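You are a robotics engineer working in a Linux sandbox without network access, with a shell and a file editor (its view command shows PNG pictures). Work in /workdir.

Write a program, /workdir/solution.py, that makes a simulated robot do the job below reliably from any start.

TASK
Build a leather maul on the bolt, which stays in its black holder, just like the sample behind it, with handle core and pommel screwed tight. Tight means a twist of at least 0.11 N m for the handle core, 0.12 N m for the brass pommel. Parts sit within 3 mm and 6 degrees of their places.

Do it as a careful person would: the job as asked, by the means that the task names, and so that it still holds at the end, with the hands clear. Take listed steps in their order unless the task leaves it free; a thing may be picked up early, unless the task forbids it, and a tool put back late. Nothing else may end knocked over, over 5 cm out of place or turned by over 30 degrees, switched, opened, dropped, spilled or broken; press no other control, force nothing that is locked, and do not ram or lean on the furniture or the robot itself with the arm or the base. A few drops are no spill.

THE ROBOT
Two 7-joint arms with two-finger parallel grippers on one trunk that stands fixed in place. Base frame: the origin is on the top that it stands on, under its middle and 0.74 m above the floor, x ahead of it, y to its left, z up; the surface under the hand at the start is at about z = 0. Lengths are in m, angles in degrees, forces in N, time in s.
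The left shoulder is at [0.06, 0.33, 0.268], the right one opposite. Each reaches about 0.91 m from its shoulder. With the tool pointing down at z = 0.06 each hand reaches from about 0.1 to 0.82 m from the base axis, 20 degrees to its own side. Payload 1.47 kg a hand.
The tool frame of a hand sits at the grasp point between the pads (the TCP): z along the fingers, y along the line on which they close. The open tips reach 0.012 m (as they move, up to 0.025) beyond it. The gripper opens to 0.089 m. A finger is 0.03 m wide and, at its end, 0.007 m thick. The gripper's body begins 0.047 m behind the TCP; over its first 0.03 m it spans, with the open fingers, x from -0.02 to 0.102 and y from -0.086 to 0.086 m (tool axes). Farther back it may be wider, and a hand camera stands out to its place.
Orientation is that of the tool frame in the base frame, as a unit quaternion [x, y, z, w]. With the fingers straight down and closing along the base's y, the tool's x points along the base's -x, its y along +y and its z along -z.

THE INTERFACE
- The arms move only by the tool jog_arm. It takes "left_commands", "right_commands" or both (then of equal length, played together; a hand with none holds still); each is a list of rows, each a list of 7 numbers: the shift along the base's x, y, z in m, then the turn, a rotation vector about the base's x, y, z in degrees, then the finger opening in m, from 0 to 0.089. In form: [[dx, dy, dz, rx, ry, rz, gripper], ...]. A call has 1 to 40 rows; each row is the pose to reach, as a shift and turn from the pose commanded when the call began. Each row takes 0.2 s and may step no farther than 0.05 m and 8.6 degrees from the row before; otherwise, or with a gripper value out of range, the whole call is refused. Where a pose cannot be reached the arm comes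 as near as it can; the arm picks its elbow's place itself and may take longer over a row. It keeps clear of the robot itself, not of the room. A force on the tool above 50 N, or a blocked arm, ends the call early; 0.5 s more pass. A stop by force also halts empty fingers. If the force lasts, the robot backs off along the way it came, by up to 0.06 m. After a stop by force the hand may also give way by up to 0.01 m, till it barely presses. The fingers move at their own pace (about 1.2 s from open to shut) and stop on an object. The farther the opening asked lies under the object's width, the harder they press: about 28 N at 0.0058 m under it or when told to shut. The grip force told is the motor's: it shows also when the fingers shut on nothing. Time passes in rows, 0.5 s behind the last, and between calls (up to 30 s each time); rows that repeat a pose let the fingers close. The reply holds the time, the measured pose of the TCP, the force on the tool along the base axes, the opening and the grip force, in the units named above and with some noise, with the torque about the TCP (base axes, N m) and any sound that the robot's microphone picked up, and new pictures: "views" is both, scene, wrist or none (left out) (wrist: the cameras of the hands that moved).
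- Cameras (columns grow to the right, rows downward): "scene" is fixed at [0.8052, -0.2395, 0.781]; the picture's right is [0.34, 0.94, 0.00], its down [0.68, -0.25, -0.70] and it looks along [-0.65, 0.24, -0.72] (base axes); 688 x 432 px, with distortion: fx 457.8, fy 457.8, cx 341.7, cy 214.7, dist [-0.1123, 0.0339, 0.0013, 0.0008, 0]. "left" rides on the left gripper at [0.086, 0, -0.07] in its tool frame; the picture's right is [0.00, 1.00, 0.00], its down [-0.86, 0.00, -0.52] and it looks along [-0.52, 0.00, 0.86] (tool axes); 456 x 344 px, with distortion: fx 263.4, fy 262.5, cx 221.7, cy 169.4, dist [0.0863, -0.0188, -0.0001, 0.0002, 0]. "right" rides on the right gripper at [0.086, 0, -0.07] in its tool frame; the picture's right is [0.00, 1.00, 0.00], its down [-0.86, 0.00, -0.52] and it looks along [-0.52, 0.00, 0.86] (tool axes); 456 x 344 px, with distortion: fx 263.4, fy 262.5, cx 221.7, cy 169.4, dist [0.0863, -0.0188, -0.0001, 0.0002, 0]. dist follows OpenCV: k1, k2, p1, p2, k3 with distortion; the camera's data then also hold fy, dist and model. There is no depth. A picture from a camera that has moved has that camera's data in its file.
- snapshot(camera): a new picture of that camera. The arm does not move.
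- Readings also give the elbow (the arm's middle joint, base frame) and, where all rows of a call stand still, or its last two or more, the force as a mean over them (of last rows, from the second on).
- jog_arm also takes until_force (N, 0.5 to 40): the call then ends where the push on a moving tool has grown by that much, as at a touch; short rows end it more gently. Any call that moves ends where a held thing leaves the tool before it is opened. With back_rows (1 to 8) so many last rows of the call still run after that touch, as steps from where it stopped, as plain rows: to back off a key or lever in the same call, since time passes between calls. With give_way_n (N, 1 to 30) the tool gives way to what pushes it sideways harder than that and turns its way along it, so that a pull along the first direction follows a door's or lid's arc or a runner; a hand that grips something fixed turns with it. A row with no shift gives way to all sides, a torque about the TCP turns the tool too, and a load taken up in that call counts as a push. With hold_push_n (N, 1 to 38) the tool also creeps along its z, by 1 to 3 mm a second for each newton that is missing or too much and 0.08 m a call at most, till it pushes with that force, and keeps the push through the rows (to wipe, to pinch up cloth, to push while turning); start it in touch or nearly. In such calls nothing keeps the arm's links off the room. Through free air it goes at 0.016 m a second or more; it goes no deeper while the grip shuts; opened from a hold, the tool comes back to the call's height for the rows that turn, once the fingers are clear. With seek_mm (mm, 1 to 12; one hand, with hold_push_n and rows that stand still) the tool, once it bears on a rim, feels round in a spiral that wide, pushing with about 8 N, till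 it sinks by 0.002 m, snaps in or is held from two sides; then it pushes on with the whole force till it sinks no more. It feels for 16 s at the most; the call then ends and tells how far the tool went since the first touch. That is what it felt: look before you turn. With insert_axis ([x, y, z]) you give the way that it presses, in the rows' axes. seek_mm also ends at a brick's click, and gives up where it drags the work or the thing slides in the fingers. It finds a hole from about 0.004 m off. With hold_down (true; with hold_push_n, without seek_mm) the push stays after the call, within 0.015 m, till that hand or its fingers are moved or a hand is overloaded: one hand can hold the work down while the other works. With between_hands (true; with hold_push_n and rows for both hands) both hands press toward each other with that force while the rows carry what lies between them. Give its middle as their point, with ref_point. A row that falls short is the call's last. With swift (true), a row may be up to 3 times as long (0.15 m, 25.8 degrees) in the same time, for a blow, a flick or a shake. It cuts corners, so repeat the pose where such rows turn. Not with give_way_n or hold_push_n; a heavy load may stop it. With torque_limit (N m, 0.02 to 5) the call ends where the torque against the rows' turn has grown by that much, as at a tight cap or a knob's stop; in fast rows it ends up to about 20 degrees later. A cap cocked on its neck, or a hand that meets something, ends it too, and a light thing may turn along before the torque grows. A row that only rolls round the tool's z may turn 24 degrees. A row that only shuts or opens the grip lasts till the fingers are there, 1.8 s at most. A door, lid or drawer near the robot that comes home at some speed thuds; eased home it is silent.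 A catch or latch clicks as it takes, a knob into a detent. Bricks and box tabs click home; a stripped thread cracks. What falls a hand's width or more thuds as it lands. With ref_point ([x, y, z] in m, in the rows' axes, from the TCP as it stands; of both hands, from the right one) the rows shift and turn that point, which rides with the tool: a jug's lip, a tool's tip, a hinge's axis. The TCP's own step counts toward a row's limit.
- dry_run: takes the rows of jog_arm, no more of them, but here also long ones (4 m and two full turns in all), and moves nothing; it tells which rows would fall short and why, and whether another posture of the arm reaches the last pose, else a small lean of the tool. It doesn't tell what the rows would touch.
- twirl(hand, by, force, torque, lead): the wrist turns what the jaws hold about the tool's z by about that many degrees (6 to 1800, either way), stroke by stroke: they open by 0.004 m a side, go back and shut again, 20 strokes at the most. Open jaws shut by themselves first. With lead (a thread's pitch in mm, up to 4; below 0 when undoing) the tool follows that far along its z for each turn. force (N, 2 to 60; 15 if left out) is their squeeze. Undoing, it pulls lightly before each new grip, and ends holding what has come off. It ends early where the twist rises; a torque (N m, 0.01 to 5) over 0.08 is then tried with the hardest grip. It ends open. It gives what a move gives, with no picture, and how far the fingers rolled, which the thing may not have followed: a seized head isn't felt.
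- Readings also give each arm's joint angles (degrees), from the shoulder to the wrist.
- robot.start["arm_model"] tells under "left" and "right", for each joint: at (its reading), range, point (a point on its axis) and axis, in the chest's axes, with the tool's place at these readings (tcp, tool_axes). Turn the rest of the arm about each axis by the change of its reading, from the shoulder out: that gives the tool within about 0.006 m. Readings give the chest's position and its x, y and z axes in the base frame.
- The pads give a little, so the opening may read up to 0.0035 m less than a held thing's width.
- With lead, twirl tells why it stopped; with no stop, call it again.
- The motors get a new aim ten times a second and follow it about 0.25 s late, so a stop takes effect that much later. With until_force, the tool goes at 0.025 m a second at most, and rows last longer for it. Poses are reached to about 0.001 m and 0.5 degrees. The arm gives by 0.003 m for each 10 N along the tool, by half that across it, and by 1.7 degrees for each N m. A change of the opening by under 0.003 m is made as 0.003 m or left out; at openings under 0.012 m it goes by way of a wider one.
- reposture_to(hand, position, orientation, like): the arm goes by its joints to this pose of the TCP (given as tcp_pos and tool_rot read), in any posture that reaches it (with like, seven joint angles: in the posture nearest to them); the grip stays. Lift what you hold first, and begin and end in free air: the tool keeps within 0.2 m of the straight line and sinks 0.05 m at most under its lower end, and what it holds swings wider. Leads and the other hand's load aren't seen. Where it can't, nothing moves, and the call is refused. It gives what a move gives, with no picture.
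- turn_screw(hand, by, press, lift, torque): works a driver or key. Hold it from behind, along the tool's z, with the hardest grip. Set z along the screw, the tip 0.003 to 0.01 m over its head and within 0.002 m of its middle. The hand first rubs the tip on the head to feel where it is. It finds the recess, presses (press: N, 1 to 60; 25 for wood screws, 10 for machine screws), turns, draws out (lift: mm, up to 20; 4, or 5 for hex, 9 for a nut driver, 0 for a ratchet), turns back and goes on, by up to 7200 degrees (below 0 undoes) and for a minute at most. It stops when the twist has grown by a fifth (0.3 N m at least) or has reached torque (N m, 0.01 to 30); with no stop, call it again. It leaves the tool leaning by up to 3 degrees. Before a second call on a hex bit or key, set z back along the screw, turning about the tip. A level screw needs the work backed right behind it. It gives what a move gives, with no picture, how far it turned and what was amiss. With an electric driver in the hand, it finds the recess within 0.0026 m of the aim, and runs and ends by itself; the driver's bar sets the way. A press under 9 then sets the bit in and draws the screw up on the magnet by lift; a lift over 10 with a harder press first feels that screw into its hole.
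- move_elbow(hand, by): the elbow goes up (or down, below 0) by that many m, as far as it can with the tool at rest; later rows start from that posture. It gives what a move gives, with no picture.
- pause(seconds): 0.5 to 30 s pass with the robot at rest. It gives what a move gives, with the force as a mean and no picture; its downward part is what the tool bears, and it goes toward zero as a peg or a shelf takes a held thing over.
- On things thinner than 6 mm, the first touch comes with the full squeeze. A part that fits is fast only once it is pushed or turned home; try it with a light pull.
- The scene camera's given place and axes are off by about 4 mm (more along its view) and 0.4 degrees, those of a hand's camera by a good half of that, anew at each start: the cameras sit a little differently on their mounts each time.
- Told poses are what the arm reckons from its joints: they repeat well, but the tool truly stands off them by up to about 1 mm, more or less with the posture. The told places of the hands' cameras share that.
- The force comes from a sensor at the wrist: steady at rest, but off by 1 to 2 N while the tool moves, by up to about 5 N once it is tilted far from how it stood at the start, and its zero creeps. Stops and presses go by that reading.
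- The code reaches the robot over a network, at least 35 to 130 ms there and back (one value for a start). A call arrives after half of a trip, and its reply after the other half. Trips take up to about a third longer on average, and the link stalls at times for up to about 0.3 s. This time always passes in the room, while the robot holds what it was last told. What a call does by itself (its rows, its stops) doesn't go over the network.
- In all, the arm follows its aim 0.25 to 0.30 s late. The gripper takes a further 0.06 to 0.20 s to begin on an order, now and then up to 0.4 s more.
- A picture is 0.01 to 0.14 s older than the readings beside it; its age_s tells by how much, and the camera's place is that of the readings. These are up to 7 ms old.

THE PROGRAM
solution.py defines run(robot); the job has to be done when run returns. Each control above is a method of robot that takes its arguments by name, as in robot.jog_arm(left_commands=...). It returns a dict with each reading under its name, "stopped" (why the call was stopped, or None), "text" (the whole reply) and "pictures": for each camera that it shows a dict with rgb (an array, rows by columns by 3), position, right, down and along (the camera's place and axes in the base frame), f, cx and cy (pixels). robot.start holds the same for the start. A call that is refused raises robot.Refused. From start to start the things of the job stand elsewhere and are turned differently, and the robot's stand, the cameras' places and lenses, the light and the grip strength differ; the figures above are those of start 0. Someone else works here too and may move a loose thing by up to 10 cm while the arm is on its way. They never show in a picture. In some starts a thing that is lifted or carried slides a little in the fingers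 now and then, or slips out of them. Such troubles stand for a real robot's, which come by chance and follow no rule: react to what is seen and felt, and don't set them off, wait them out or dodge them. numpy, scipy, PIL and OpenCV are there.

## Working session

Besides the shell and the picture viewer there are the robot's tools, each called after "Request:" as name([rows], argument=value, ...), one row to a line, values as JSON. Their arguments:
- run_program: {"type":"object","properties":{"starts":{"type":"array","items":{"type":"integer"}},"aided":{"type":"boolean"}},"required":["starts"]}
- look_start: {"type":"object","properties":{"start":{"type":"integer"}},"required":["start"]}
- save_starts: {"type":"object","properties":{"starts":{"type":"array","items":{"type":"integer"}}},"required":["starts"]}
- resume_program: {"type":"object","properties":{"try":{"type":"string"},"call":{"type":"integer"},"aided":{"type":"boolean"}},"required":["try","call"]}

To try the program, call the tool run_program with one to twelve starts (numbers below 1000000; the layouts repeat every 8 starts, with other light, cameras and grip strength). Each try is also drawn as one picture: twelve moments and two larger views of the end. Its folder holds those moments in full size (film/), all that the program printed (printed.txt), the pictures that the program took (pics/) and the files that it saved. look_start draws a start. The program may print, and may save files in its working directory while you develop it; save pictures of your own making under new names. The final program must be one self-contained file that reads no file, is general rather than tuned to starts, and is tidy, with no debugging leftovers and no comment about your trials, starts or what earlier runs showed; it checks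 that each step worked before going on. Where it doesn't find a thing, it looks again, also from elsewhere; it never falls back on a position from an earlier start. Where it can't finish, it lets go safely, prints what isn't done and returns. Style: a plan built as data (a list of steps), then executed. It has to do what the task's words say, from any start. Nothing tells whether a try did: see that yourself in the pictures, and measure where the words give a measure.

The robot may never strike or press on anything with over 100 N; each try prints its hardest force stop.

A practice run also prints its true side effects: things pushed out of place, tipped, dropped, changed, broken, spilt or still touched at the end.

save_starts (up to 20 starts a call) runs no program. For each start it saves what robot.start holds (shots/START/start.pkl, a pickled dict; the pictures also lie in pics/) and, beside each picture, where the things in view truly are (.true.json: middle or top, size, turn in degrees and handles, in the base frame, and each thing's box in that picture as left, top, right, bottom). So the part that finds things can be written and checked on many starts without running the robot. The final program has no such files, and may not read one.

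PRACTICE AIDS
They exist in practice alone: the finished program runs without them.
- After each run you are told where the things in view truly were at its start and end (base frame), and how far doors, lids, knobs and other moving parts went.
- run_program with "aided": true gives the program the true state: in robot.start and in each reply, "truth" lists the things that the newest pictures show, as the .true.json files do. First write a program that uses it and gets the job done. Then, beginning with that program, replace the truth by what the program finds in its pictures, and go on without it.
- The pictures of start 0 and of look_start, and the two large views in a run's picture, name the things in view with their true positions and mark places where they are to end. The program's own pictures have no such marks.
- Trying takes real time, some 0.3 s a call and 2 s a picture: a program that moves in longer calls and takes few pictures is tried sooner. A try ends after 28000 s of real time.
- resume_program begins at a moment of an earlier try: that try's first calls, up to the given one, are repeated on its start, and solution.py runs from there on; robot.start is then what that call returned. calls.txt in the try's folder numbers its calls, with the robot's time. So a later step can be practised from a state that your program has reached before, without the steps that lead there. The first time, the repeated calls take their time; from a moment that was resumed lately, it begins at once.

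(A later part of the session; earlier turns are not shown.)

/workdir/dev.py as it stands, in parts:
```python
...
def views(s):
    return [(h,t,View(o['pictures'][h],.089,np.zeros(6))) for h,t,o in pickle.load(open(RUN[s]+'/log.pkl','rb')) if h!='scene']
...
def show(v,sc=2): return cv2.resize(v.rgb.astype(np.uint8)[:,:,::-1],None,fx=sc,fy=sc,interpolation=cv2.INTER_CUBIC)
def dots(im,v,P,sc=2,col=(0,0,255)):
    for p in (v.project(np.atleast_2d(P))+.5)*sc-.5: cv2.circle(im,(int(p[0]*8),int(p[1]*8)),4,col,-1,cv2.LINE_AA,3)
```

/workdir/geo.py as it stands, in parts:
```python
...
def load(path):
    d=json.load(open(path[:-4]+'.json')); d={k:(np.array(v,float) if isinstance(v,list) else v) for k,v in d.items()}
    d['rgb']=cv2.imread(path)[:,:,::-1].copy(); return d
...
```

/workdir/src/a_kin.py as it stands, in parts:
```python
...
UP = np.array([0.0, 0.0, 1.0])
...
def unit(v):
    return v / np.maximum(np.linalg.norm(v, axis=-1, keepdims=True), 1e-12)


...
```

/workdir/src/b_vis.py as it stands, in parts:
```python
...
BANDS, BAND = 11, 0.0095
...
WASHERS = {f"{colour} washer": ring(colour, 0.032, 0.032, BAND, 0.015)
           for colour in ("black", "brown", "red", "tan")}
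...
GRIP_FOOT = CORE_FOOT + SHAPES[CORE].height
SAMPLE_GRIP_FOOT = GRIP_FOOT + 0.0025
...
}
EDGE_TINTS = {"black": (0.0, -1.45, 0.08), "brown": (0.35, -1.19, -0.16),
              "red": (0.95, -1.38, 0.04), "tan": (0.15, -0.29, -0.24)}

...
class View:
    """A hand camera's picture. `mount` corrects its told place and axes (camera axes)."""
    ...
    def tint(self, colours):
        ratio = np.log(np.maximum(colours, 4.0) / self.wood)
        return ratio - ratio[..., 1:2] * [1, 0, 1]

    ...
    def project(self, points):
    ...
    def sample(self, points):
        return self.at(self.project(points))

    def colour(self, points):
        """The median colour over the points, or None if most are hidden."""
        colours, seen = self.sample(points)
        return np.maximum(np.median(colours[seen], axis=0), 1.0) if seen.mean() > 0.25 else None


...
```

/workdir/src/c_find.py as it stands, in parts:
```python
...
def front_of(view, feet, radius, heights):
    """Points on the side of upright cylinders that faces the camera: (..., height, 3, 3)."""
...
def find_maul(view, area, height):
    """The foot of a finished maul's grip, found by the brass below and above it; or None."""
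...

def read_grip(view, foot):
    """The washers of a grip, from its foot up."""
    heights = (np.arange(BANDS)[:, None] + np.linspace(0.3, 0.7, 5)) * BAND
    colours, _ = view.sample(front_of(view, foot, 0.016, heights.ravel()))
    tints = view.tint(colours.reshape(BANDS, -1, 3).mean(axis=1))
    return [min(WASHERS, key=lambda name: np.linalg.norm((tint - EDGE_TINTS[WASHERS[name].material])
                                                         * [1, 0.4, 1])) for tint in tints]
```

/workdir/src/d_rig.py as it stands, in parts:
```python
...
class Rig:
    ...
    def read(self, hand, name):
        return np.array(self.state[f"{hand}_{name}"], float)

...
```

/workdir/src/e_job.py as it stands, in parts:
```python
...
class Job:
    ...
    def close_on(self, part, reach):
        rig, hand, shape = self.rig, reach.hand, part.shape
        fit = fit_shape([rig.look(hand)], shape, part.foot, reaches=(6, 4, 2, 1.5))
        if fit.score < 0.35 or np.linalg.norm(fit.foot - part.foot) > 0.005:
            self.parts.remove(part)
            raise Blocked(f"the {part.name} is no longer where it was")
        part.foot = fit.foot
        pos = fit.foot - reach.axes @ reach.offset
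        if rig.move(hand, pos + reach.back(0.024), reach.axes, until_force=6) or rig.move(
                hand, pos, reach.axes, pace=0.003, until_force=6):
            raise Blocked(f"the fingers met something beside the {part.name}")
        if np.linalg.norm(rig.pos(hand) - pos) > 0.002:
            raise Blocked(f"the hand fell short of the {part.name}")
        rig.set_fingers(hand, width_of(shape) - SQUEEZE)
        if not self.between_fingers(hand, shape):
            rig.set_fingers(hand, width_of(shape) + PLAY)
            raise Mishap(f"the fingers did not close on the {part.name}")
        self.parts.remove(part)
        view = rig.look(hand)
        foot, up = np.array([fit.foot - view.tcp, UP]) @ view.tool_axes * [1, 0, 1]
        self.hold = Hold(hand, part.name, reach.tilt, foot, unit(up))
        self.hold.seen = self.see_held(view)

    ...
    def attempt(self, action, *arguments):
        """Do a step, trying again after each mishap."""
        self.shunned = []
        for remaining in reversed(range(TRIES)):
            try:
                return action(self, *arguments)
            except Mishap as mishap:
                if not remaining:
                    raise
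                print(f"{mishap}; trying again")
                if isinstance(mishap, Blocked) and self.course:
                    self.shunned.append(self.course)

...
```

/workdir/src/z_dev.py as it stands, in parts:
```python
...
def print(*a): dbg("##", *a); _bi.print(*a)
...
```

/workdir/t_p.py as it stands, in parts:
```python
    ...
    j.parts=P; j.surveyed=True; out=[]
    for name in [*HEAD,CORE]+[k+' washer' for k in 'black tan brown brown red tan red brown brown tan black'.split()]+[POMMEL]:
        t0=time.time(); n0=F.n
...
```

```bash
cd /workdir && for r in runs/014_start* runs/016_start*; do echo "$r: $(grep -c '=====' $r/dbg.txt) steps; $(grep '^##' $r/dbg.txt | sed 's/; trying again//; s/## the //; s/the fingers//; s/Not done.*//' | cut -c1-60 | tr '\n' '|')"; done; echo; sed -n '/===== thread 46/,$p' runs/016_start22/dbg.txt | head -30 | cut -c1-170
```

```text
runs/014_start0: 22 steps; brown washer has slid in |
runs/014_start1: 36 steps; brass plate has slid in |fingers did not close on the brass plate|brass plate, or something near it, is not where it was|left arm was stopped: stopped (left hand): the held thing le|steel spacer has slipped out of |handle core has slid in |red washer, or something near it, is not where it was|tan washer has slid in |## reposture_to was refused: it found no way there; nothing |brown washer has slid in |brown washer has slid in |black washer has slid in |black washer has slid in |black washer has slid in |black washer has slid in |
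runs/014_start2: 30 steps; tan washer has slid in |tan washer has slid in |black washer has slid in |## no free way was found for the right arm|## no free way was found for the right arm|## no free way was found for the right arm|## no free way was found for the right arm|## no free way was found for the right arm|## no free way was found for the right arm|## no free way was found for the right arm|## no free way was found for the right arm|## no free way was found for the right arm|
runs/014_start3: 29 steps; 54 mm rawhide disc is no longer where it was|brown washer has slid in |hand fell short of the brass pommel|brass pommel is no longer where it was|hand fell short of the brass pommel|brass pommel is no longer where it was|hand fell short of the brass pommel|brass pommel is no longer where it was|brass pommel is no longer where it was|hand fell short of the brass pommel|hand fell short of the brass pommel|
runs/016_start16: 8 steps; ## Stopped because the handle core took a twist of only 0.10|
runs/016_start17: 13 steps; left arm was stopped (left hand): the held thing left the to|brass plate has slipped out of |brass plate, or something near it, is not where it was|brass plate has slipped out of |54 mm rawhide disc is no longer where it was|## Stopped because the handle core took a twist of only 0.06|
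runs/016_start18: 8 steps; ## Stopped because the handle core took a twist of only 0.10|
runs/016_start19: 11 steps; left arm was stopped (left hand): the held thing left the to|brass plate has slipped out of |42 mm rawhide disc has slipped out of |## Stopped because the handle core took a twist of only 0.08|
runs/016_start20: 11 steps; fingers did not close on the brass plate|brass plate, or something near it, is not where it was|46 mm rawhide disc has slid in |## Stopped because the handle core took a twist of only 0.07|
runs/016_start21: 12 steps; 58 mm rawhide disc is no longer where it was|58 mm rawhide disc has slipped out of |50 mm rawhide disc has slid in |46 mm rawhide disc has slid in |## Stopped because the handle core took a twist of only 0.08|
runs/016_start22: 8 steps; 46 mm rawhide disc is no longer where it was|left arm was stopped (left hand): the held thing left the to|46 mm rawhide disc has slipped out of |## Stopped because no 46 mm rawhide disc was found. |
runs/016_start23: 13 steps; 58 mm rawhide disc has slipped out of |left arm was stopped (left hand): the held thing left the to|42 mm rawhide disc has slipped out of |handle core, or something near it, is not where it was|handle core, or something near it, is not where it was|## Stopped because the handle core took a twist of only 0.10|

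===== thread 46 mm rawhide disc after call 118 real 256
  grasp 46 mm rawhide disc [ 335.3 -148.9] left tilt 0 clear 20 [ 60  32   0 109   0  39  -5]
119 200.1 jog_a l [224.9  -0.2 183.7] [ 62 -16   1 141   0  55  -7] F [0.2 0.6 0.1] T [-100   10  -10] g 57.5/0 {n: 2, d: [0.0, 0.0, 0.0, 0.0, 0.0, 0.0, 58.0]} 
120 201.7 repos l [ 335.6 -149.4  160.7] [ 59  20   1 103   0  58  -4] F [-0.3  0.6  0.1] T [-90 -60   0] g 57.5/0 {dq: 1} 
121 snap left
122 203.2 repos l [ 335.3 -148.7   64.7] [ 58  28   2 108  -1  44  -4] F [0.2 0.1 0. ] T [-20  10   0] g 57.5/0 {dq: 1} 
123 snap left
124 204.2 jog_a l [ 335.2 -148.8   64.8] [ 58  28   2 108  -1  44  -4] F [ 0.2  0.1 -0.1] T [-20  10   0] g 57.5/0 {n: 1, d: [0.0, 0.0, 0.0, 0.0, 0.0, 0.0, 58.0]} 
125 206.1 repos l [ 335.3 -149.   160. ] [ 58  19   3 103  -1  57  -4] F [-0.3  0.8  0.1] T [-110  -50  -10] g 57.5/0 {dq: 2} 
## the 46 mm rawhide disc is no longer where it was; trying again
===== thread 46 mm rawhide disc after call 125 real 264
126 208.2 repos l [329.8 -89.6 259.2] [ 60   4  -3 107   0  69  57] F [0.1 0.4 0.1] T [-50  10 -10] g 57.5/0 {dq: 2} 
127 snap left
  grasp 46 mm rawhide disc [ 390.7 -163.1] left tilt 0 clear 20 [56 39  0 97  0 44 56]
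128 211.8 repos l [ 390.2 -163.1  160.5] [58 27 -2 92  2 61 55] F [ 0.1 -0.2 -0.1] T [ 30  10 -10] g 57.5/0 {dq: 2} 
129 snap left
130 213.2 repos l [ 391.  -163.3   65.8] [56 35  0 96  0 49 56] F [0.1 0.3 0.3] T [-60   0   0] g 57.5/0 {dq: 0} 
131 snap left
132 214.6 jog_a l [ 390.7 -162.9   49.2] [56 36  0 97  0 47 56] F [-0.1  0.3  0.3] T [-30 -10   0] g 57.5/0 {until_force: 6, n: 1, d: [-0.4, -0.2, -16.0, -0.0, -0.0, -0.0
133 216.8 jog_a l [ 390.8 -163.3   25.7] [56 39  0 97  0 44 56] F [0.  0.7 0.1] T [-110    0    0] g 57.5/0 {until_force: 6, n: 8, d: [0.0, 0.0, -24.0, -0.0, 0.0, 0.0, 58
134 218.9 jog_a l [ 390.8 -163.1   25.7] [56 38  0 97  0 44 56] F [-0.1  0.3  0.1] T [-40 -10 -10] g 43.9/23 {n: 2, d: [0.0, 0.0, 0.0, 0.0, 0.0, 0.0, 38.0]} 
135 snap left
  held [-0.5 -0.   0. ]
136 220.5 jog_a l [ 390.7 -162.6   66.2] [56 34  0 97  0 49 56] F [ 0.2  0.5 -0.1] T [-70  30 -20] g 43.9/24 {n: 4, d: [0.4, 0.2, 40.0, 0.0, 0.0, 0.0, 38.0]} 
137 221.6 repos l [ 391.2 -162.9  160.2] [56 27  0 92  0 61 56] F [-0.1  0.4 -0.7] T [-70 -30 -10] g 43.9/23 {dq: 0} 
138 223.5 repos l [ 316.1 -100.3  194.4] [ 57   7   2 114  -1  58  57] F [0.1 0.5 0. ] T [-80   0 -10] g 38.0/0 {dq: 2} stopped (left hand): the held thing left the tool;
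     > heard: thud | stopped (left hand): the held thing left the tool; the commanded pose is now the measured one
## the left arm was stopped (left hand): the held thing left the tool; the commanded pose is now the measured one; trying again
===== thread 46 mm rawhide disc after call 138 real 287
139 224.9 jog_a l [ 316.1 -101.   194.1] [ 57   7   2 114  -1  58  57] F [ 0.2  0.5 -0.3] T [-80  20 -10] g 58.0/0 {n: 2, d: [0.0, 0.0, 0.0, 0.0, 0.0, 0.0, 58.0]} 
```

```bash
cd /workdir && cat dev.py fake.py t_t.py tp.sh | head -220; ls
```

```text
import pickle,glob,json,time,sys
for f in ('a_kin','b_vis','c_find'): exec(open(f'src/{f}.py').read())
np.set_printoptions(precision=3,suppress=True,linewidth=170)
RUN={s:(f'runs/006_start{s}' if s!=5 else 'runs/005_start5') for s in range(8)}
def views(s):
    return [(h,t,View(o['pictures'][h],.089,np.zeros(6))) for h,t,o in pickle.load(open(RUN[s]+'/log.pkl','rb')) if h!='scene']
def truth(s):
    T={}
    for k in (s%8,s%8+8):
      for c in ('scene','left','right'):
        for t in json.load(open(f'shots/{k}/pics/000_{c}.true.json'))['things']: T[tuple(t['centre'][:2])]=t
    return T
def show(v,sc=2): return cv2.resize(v.rgb.astype(np.uint8)[:,:,::-1],None,fx=sc,fy=sc,interpolation=cv2.INTER_CUBIC)
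def dots(im,v,P,sc=2,col=(0,0,255)):
    for p in (v.project(np.atleast_2d(P))+.5)*sc-.5: cv2.circle(im,(int(p[0]*8),int(p[1]*8)),4,col,-1,cv2.LINE_AA,3)
# kinematics-only stand-in to test planning offline
exec(open('dev.py').read()); exec(open('src/d_rig.py').read()); exec(open('src/e_job.py').read())
class Fake:
    class Refused(Exception): pass
    def __init__(s,start):
        s.start=pickle.load(open(f'shots/{start}/start.pkl','rb')); s.st=dict(s.start); s.n=0
    def setq(s,h,q):
        p,R=forward(h,np.array(q)); s.st.update({h+'_joint angles':list(q),h+'_tcp_pos':p[0],h+'_tool_rot':Rotation.from_matrix(R[0]).as_quat(),'stopped':None}); return s.st
    def reposture_to(s,hand,position,orientation,like): s.n+=1; return s.setq(hand,like)
    def jog_arm(s,**k):
        h='left' if 'left_commands' in k else 'right'; s.st[h+'_finger_gap']=k[h+'_commands'][-1][-1]; return s.st
exec(open('fake.py').read())
def terms(space,q,ts):
    centres,radii=arm_spheres(space.hand,np.atleast_2d(q),ts)
    link=np.concatenate([LINK_OF_SPHERE,np.full(len(ts),7)]); own,outer,moving=link<=2,link>=5,link>=2
    own_r,radii=radii[own]+GUARD,radii+np.where(link<7,0.004,0); c,r=centres[0],radii; o=[]
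    for nm,g,sel,obs in (('sph',sphere_gaps(c[moving],r[moving],space.spheres[:,:3],space.spheres[:,3]),moving,space.spheres),('own',sphere_gaps(c[outer],r[outer],c[own],own_r),outer,c[own]),('pil',pillar_gaps(c[outer],r[outer],space.pillars),outer,space.pillars)):
        i,k=np.unravel_index(np.argmin(g),g.shape); idx=np.flatnonzero(sel)[i]
        o.append('%s %.0f L%d%s>%s'%(nm,g.min()*1e3,link[idx],(ts[idx-len(LINK_OF_SPHERE),:3]*1e3).round().astype(int) if link[idx]==7 else '',(obs[k]*1e3).round().astype(int)))
    return ' | '.join(o)
s=int(sys.argv[1]); name=sys.argv[2]
V,P=pickle.load(open(f'tmp/Q{s}.pkl','rb')); F=Fake(s); j=Job(F); H=find_holder([v for h,t,v in V])
j.sample=np.array([H[0]-.22,.13,.123]); j.bolt={h:H+UP*.1185 for h in HANDS}; j.surveyed=True
P=[p for p in P if p.weight>0.45 and p.foot[0]>-0.05]
for p in P:
    if p.name==POMMEL and p.foot[1]<0: p.name=CORE
order=[*HEAD,CORE,*WASHERS,POMMEL]; j.parts=[p for p in P if order.index(p.name)>=order.index(name)]
part=[p for p in j.parts if p.name==name and (len(sys.argv)<4 or abs(p.foot[0]*1e3-float(sys.argv[3]))<3)][0]
print(part.foot,[(p.name,(p.foot[:2]*1e3).round()) for p in j.parts if np.linalg.norm(p.foot-part.foot)<0.13 and p is not part],j.sample)
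ts=hand_spheres(width_of(part.shape)+PLAY)
for hand in HANDS:
  sp=Space(hand,PARKED,j.pillars([part]))
  for tilt in (0,-10,-20,-30,-40,-50,20,30,40,50,60,70):
    yaw,sw,fl=(a.ravel() for a in np.meshgrid(np.arange(-180,180,5.),np.arange(-90,91,15.),[False,True]))
    ax=tool_axes(yaw,np.full(len(yaw),float(tilt))); pos=part.foot-ax@hold_offset(part.shape,tilt,0.5)
    q=inverse(hand,pos,ax,sw,fl); ok=in_range(q)
    if not ok.any(): continue
    c=sp.clearance(q[ok],ts,bench=False); i=np.argmax(c)
    if c[i]>-0.006: print(hand[0],tilt,'yaw',yaw[ok][i],'sw',sw[ok][i],'c %.0f'%(c[i]*1e3),terms(sp,q[ok][i],ts))
export OMP_NUM_THREADS=1 OPENBLAS_NUM_THREADS=1
timeout 560 python3 -u t_p.py 0 1 2 3 > tmp/p1.txt 2>&1 & timeout 560 python3 -u t_p.py 4 5 6 7 > tmp/p2.txt 2>&1; wait; cat tmp/p1.txt tmp/p2.txt | sed -E 's/[a-z0-9 ]{7}\([-0-9,]*\):[lr] t0 c(20|1[0-9]) [0-9]+s; ?//g'
__pycache__
arm.py
base.py
build.sh
dev.py
exp.sh
fake.py
geo.py
kin.py
mont.py
ov.py
pics
runs
shots
solution.py
src
start0
sumry.py
t_c.py
t_col.py
t_col2.py
t_det.py
t_f.py
t_g.py
t_h.py
t_k.py
t_kin.py
t_meas.py
t_p.py
t_r.py
t_r2.py
t_s.py
t_sh.py
t_sh2.py
t_sh3.py
t_t.py
t_v.py
tmp
tp.sh
```

```bash
cd /workdir && python3 - <<'E'
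import pickle,collections
for s in range(16,24):
    S=pickle.load(open(f'runs/016_start{s}/states.pkl','rb')); a=S[min(S)]
    have=collections.Counter(n for n,f,w in a['parts']); need=collections.Counter(a['washers'])
    print(s,len(a['parts']),{k[:3]:(have[k],need[k]) for k in need}, {h:[round(x*1e3,1) for x in b] for h,b in a['bolt'].items()}, [round(x*1e3) for x in a['sample']])
import cv2,numpy as np
V=pickle.load(open('runs/016_start22/views.pkl','rb'))
L=[v for v in V if v['n']>138][:6]
print([(v['n'],v['hand'],v['by'],(v['pos']*1e3).round()) for v in L])
im=[np.ascontiguousarray(v['pic']['rgb'][:,:,::-1]) for v in L]
cv2.imwrite('tmp/v.png',np.vstack([np.hstack(im[:3]),np.hstack(im[3:6])]))
E
```

```text
16 20 {'bla': (2, 2), 'tan': (3, 3), 'bro': (4, 4), 'red': (2, 2)} {'right': [225.2, -0.3, 118.9], 'left': [224.8, -0.5, 118.5]} [9, 131, 123]
17 20 {'bla': (2, 2), 'tan': (3, 3), 'bro': (4, 4), 'red': (2, 2)} {'right': [224.8, 0.0, 118.3], 'left': [225.3, -0.2, 118.3]} [7, 131, 123]
18 20 {'bla': (2, 2), 'tan': (3, 3), 'bro': (4, 4), 'red': (2, 2)} {'right': [225.1, -0.7, 118.3], 'left': [225.1, -0.0, 117.9]} [6, 127, 123]
19 20 {'bla': (2, 2), 'tan': (3, 3), 'bro': (4, 4), 'red': (2, 2)} {'right': [225.1, -0.4, 118.6], 'left': [224.4, 0.8, 118.3]} [2, 130, 123]
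20 20 {'bla': (2, 2), 'tan': (3, 3), 'bro': (4, 4), 'red': (2, 2)} {'right': [224.2, -0.5, 118.4], 'left': [224.9, 0.1, 118.3]} [8, 133, 123]
21 20 {'bla': (2, 1), 'tan': (3, 3), 'bro': (4, 5), 'red': (2, 2)} {'right': [274.6, 0.5, 119.1], 'left': [275.3, 0.9, 118.1]} [53, 133, 123]
22 20 {'bla': (2, 2), 'tan': (3, 3), 'bro': (4, 4), 'red': (2, 2)} {'right': [224.7, 0.1, 118.0], 'left': [224.8, 0.3, 118.6]} [5, 129, 123]
23 20 {'bla': (2, 2), 'tan': (3, 3), 'bro': (4, 4), 'red': (2, 2)} {'right': [274.7, 0.3, 118.0], 'left': [275.0, -0.4, 118.4]} [57, 132, 123]
[(140, 'left', 'check_hold', array([ 316., -101.,  194.])), (142, 'left', 'look_from', array([330., -90., 261.])), (144, 'left', 'look_from', array([479., -90., 260.])), (146, 'left', 'look_from', array([191., -90., 260.])), (149, 'left', 'look_from', array([ 329., -270.,  260.])), (153, 'left', 'look_from', array([330.,  90., 259.]))]
```

View /workdir/tmp/v.png

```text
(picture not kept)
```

```bash
cd /workdir && cat > t_w.py <<'E'
exec(open('dev.py').read())
ims=[]
for r in [f'016_start{s}' for s in range(16,24)]+[f'014_start{s}' for s in range(4)]:
    V=pickle.load(open(f'runs/{r}/views.pkl','rb')); S=pickle.load(open(f'runs/{r}/states.pkl','rb')); a=S[min(S)]
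    for o in V[:8]:
        v=View(o['pic'],o['gap'],np.zeros(6),o['wood'])
        if abs(o['axes'][2,2])>0.95: continue
        foot=find_maul(v,((-0.08, 0.20), (-0.30, 0.30)),SAMPLE_GRIP_FOOT)
        if foot is None: print(r,'none'); continue
        heights = (np.arange(BANDS)[:, None] + np.linspace(0.3, 0.7, 5)) * BAND
        P=front_of(v, foot, 0.016, heights.ravel())
        colours, _ = v.sample(P)
        t = v.tint(colours.reshape(BANDS, -1, 3).mean(axis=1))
        print(r,o['hand'],(foot*1e3).round(),(np.array(a['sample'])*1e3).round(),''.join(w[:2]+' ' for w in read_grip(v,foot)),'|',t[0].round(2),t[10].round(2),t[2].round(2),t[8].round(2))
        im=show(v,4); dots(im,v,P[2::5,1],4); c=v.project(foot+UP*.05)*4; x,y=int(c[0]),int(c[1])
        im=cv2.copyMakeBorder(im,400,400,400,400,cv2.BORDER_CONSTANT); ims.append(im[y+400-260:y+400+260,x+400-60:x+400+60])
cv2.imwrite('tmp/v.png',np.hstack(ims))
E
python3 t_w.py
```

```text
016_start16 right [ 17. 131. 123.] [  9. 131. 123.] bl ta br br re ta re br br ta bl  | [ 0.05 -1.85  0.05] [-0.   -1.68 -0.04] [ 0.36 -1.54 -0.21] [ 0.34 -1.38 -0.21]
016_start17 right [ 10. 131. 123.] [  7. 131. 123.] bl ta br br re ta re br br ta bl  | [ 0.05 -1.71 -0.03] [ 0.01 -1.67  0.04] [ 0.35 -1.42 -0.17] [ 0.35 -1.33 -0.21]
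016_start18 right [  4. 127. 123.] [  6. 127. 123.] bl ta br br re ta re br br ta bl  | [ 0.05 -1.73  0.03] [-0.04 -1.67  0.2 ] [ 0.33 -1.41 -0.19] [ 0.35 -1.3  -0.15]
016_start19 right [  3. 129. 123.] [  2. 130. 123.] bl ta br br re ta re br br ta bl  | [ 0.   -1.47  0.09] [-0.05 -1.43  0.14] [ 0.34 -1.25 -0.23] [ 0.31 -1.07 -0.13]
016_start20 right [  4. 133. 123.] [  8. 133. 123.] bl ta br br re ta re br br ta bl  | [ 0.06 -1.6  -0.02] [-0.06 -1.5   0.14] [ 0.31 -1.34 -0.13] [ 0.32 -1.19 -0.17]
016_start21 right [ 58. 134. 123.] [ 53. 133. 123.] bl ta br br re ta re br br ta br  | [ 0.07 -1.64 -0.06] [ 0.09 -1.43 -0.2 ] [ 0.34 -1.28 -0.18] [ 0.31 -1.17 -0.2 ]
016_start22 right [  4. 128. 123.] [  5. 129. 123.] bl ta br br re ta re br br ta bl  | [ 0.06 -1.53 -0.04] [ 0.01 -1.63  0.  ] [ 0.32 -1.34 -0.13] [ 0.33 -1.28 -0.21]
016_start23 right [ 61. 134. 123.] [ 57. 132. 123.] bl ta br br re ta re br br ta bl  | [ 0.02 -1.75 -0.04] [ 0.03 -1.58 -0.06] [ 0.4  -1.44 -0.3 ] [ 0.32 -1.22 -0.19]
014_start0 right [ 12. 127. 123.] [  9. 127. 123.] bl ta br br re ta re br br ta bl  | [-0.01 -1.83  0.05] [ 0.02 -1.68  0.05] [ 0.37 -1.53 -0.19] [ 0.38 -1.41 -0.23]
014_start1 right [  3. 128. 123.] [  2. 129. 123.] bl ta br br re ta re br br ta bl  | [ 0.02 -1.64  0.01] [-0.03 -1.59  0.1 ] [ 0.34 -1.36 -0.17] [ 0.34 -1.29 -0.17]
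014_start2 right [  2. 131. 123.] [  6. 130. 123.] bl ta br br re ta re br br ta bl  | [ 0.06 -1.31 -0.04] [-0.04 -1.56  0.13] [ 0.28 -1.24 -0.12] [ 0.32 -1.23 -0.17]
014_start3 right [ 14. 131. 123.] [ 10. 131. 123.] bl ta br br re ta re br br ta bl  | [ 0.02 -1.76  0.1 ] [-0.02 -1.63  0.16] [ 0.4  -1.44 -0.25] [ 0.37 -1.27 -0.18]
```

View /workdir/tmp/v.png

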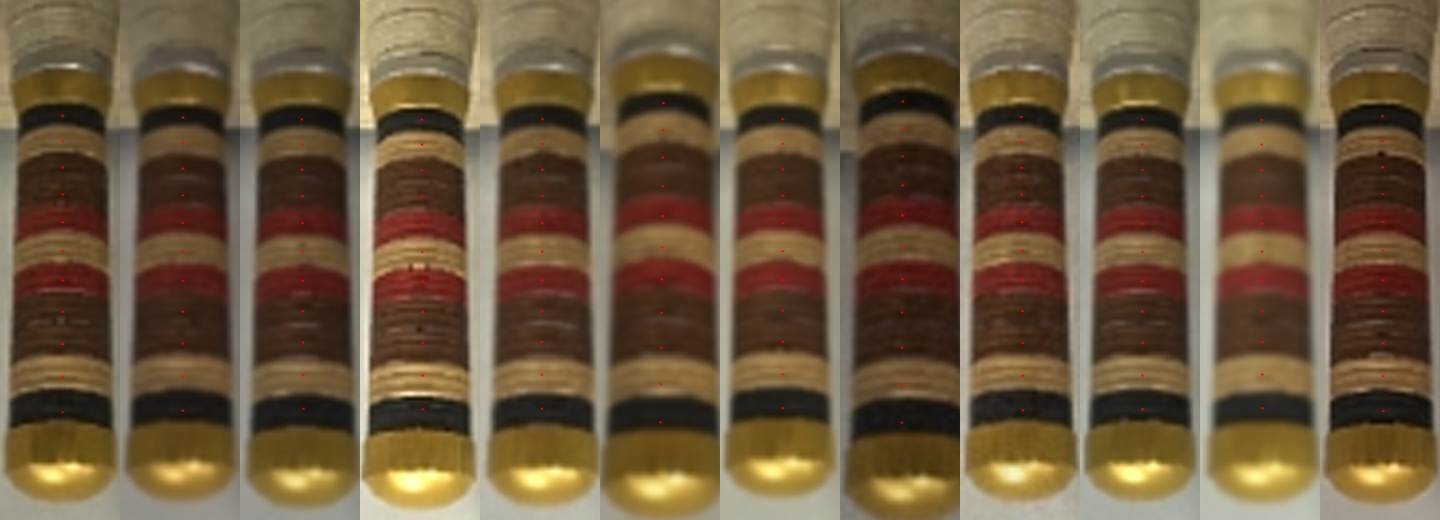

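```bash
cd /workdir && cp -r src tmp/src_016 && python3 - <<'E'
import re
p='src/c_find.py'; s=open(p).read()
a=s.index('def read_grip'); 
s=s[:a]+'''def read_grip(view, foot):
    """The washers of a grip, from its foot up, read where each band shows the most even colour."""
    heights = (np.arange(BANDS)[:, None] + np.linspace(0.1, 0.9, 7)) * BAND
    toward = unit((view.pos - foot) * [1, 1, 0])
    feet = foot + np.array([nearer * toward + higher * UP for nearer in np.linspace(-0.008, 0.008, 9)
                            for higher in np.linspace(-0.003, 0.003, 7)])
    colours, _ = view.sample(front_of(view, feet, 0.016, heights.ravel()).reshape(len(feet), BANDS, -1, 3))
    tints = view.tint(colours)
    tints = np.median(tints[np.argmin(tints.var(axis=2).sum(axis=(1, 2)))], axis=1)
    return [min(WASHERS, key=lambda name: np.linalg.norm((tint - EDGE_TINTS[WASHERS[name].material])
                                                         * [1, 0.4, 1])) for tint in tints]
'''
open(p,'w').write(s)
E
cat > t_w.py <<'E'
exec(open('dev.py').read())
src=open('src/c_find.py').read(); src=src[src.index('def read_grip'):]; exec(src[:src.index('    return [min')].replace('read_grip','grip_tints')+'    return tints\n')
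true='black tan brown brown red tan red brown brown tan black'.split(); A={k:[] for k in true}
for r in [f'016_start{s}' for s in range(16,24)]+[f'014_start{s}' for s in range(4)]:
    V=pickle.load(open(f'runs/{r}/views.pkl','rb')); S=pickle.load(open(f'runs/{r}/states.pkl','rb')); a=S[min(S)]
    for o in V[:8]+[x for x in V if x['by']=='look_from' and len(x['built'])==20]:
        v=View(o['pic'],o['gap'],np.zeros(6),o['wood'])
        if abs(o['axes'][2,2])>0.95: continue
        foot=find_maul(v,((-0.08, 0.20), (-0.30, 0.30)),SAMPLE_GRIP_FOOT) if len(o['built'])<20 else np.append(o['bolt'][o['hand']][:2],GRIP_FOOT)
        t=grip_tints(v,foot)
        m=[]
        for k,x in zip(true,t):
            A[k].append(x); d={c:np.linalg.norm((x-EDGE_TINTS[c])*[1,.4,1]) for c in EDGE_TINTS}; m.append(min(d[c] for c in d if c!=k)-d[k])
        print(r,len(o['built']),'margin %.2f'%min(m),np.argmin(m))
for k in A: print(k,np.mean(A[k],0).round(2),np.std(A[k],0).round(2))
E
python3 t_w.py
```

```text
016_start16 0 margin 0.14 0
016_start17 0 margin 0.08 0
016_start18 0 margin 0.15 0
016_start19 0 margin 0.11 0
016_start20 0 margin 0.13 0
016_start21 0 margin 0.04 0
016_start22 0 margin 0.11 0
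016_start23 0 margin -0.01 0
014_start0 0 margin 0.19 5
014_start0 20 margin 0.07 0
014_start1 0 margin 0.11 0
014_start1 20 margin 0.18 0
014_start2 0 margin 0.15 0
014_start3 0 margin 0.16 0
black [ 0.04 -1.6  -0.01] [0.05 0.12 0.1 ]
tan [ 0.16 -0.41 -0.22] [0.02 0.09 0.02]
brown [ 0.35 -1.29 -0.17] [0.02 0.1  0.05]
red [ 0.91 -1.45  0.03] [0.04 0.1  0.02]
```

```bash
cd /workdir && python3 - <<'E'
p='src/c_find.py'; s=open(p).read()
a=s.index('    colours, _ = view.sample(front_of(view, feet, 0.016, heights.ravel()).reshape'); 
s=s[:a]+'''    tints = view.tint(view.sample(front_of(view, feet, 0.016, heights.ravel()))[0])
    tints = tints.reshape(len(feet), *heights.shape, -1, 3)
    tints = np.median(tints[np.argmin(tints.var(axis=2).sum(axis=(1, 2, 3))), :, 2:-2], axis=(1, 2))
    return [min(WASHERS, key=lambda name: np.linalg.norm((tint - EDGE_TINTS[WASHERS[name].material])
                                                         * [1, 0.3, 0.3])) for tint in tints]
'''
open(p,'w').write(s)
p='src/b_vis.py'; s=open(p).read()
s=s.replace('''EDGE_TINTS = {"black": (0.0, -1.45, 0.08), "brown": (0.35, -1.19, -0.16),
              "red": (0.95, -1.38, 0.04), "tan": (0.15, -0.29, -0.24)}''','''EDGE_TINTS = {"black": (0.02, -1.63, 0.04), "brown": (0.35, -1.29, -0.17),
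              "red": (0.93, -1.45, 0.03), "tan": (0.16, -0.38, -0.22)}''')
open(p,'w').write(s)
E
sed -i 's/\[1,.4,1\]/[1,.3,.3]/' t_w.py; python3 t_w.py
```

```text
016_start16 0 margin 0.18 1
016_start17 0 margin 0.27 1
016_start18 0 margin 0.25 1
016_start19 0 margin 0.19 8
016_start20 0 margin 0.24 8
016_start21 0 margin 0.29 0
016_start22 0 margin 0.25 7
016_start23 0 margin 0.30 5
014_start0 0 margin 0.18 5
014_start0 20 margin 0.21 7
014_start1 0 margin 0.27 1
014_start1 20 margin 0.26 8
014_start2 0 margin 0.26 8
014_start3 0 margin 0.22 1
black [-0.03 -1.65  0.11] [0.04 0.13 0.08]
tan [ 0.16 -0.42 -0.26] [0.01 0.1  0.02]
brown [ 0.35 -1.31 -0.19] [0.02 0.11 0.04]
red [ 0.98 -1.53  0.05] [0.04 0.1  0.03]
```

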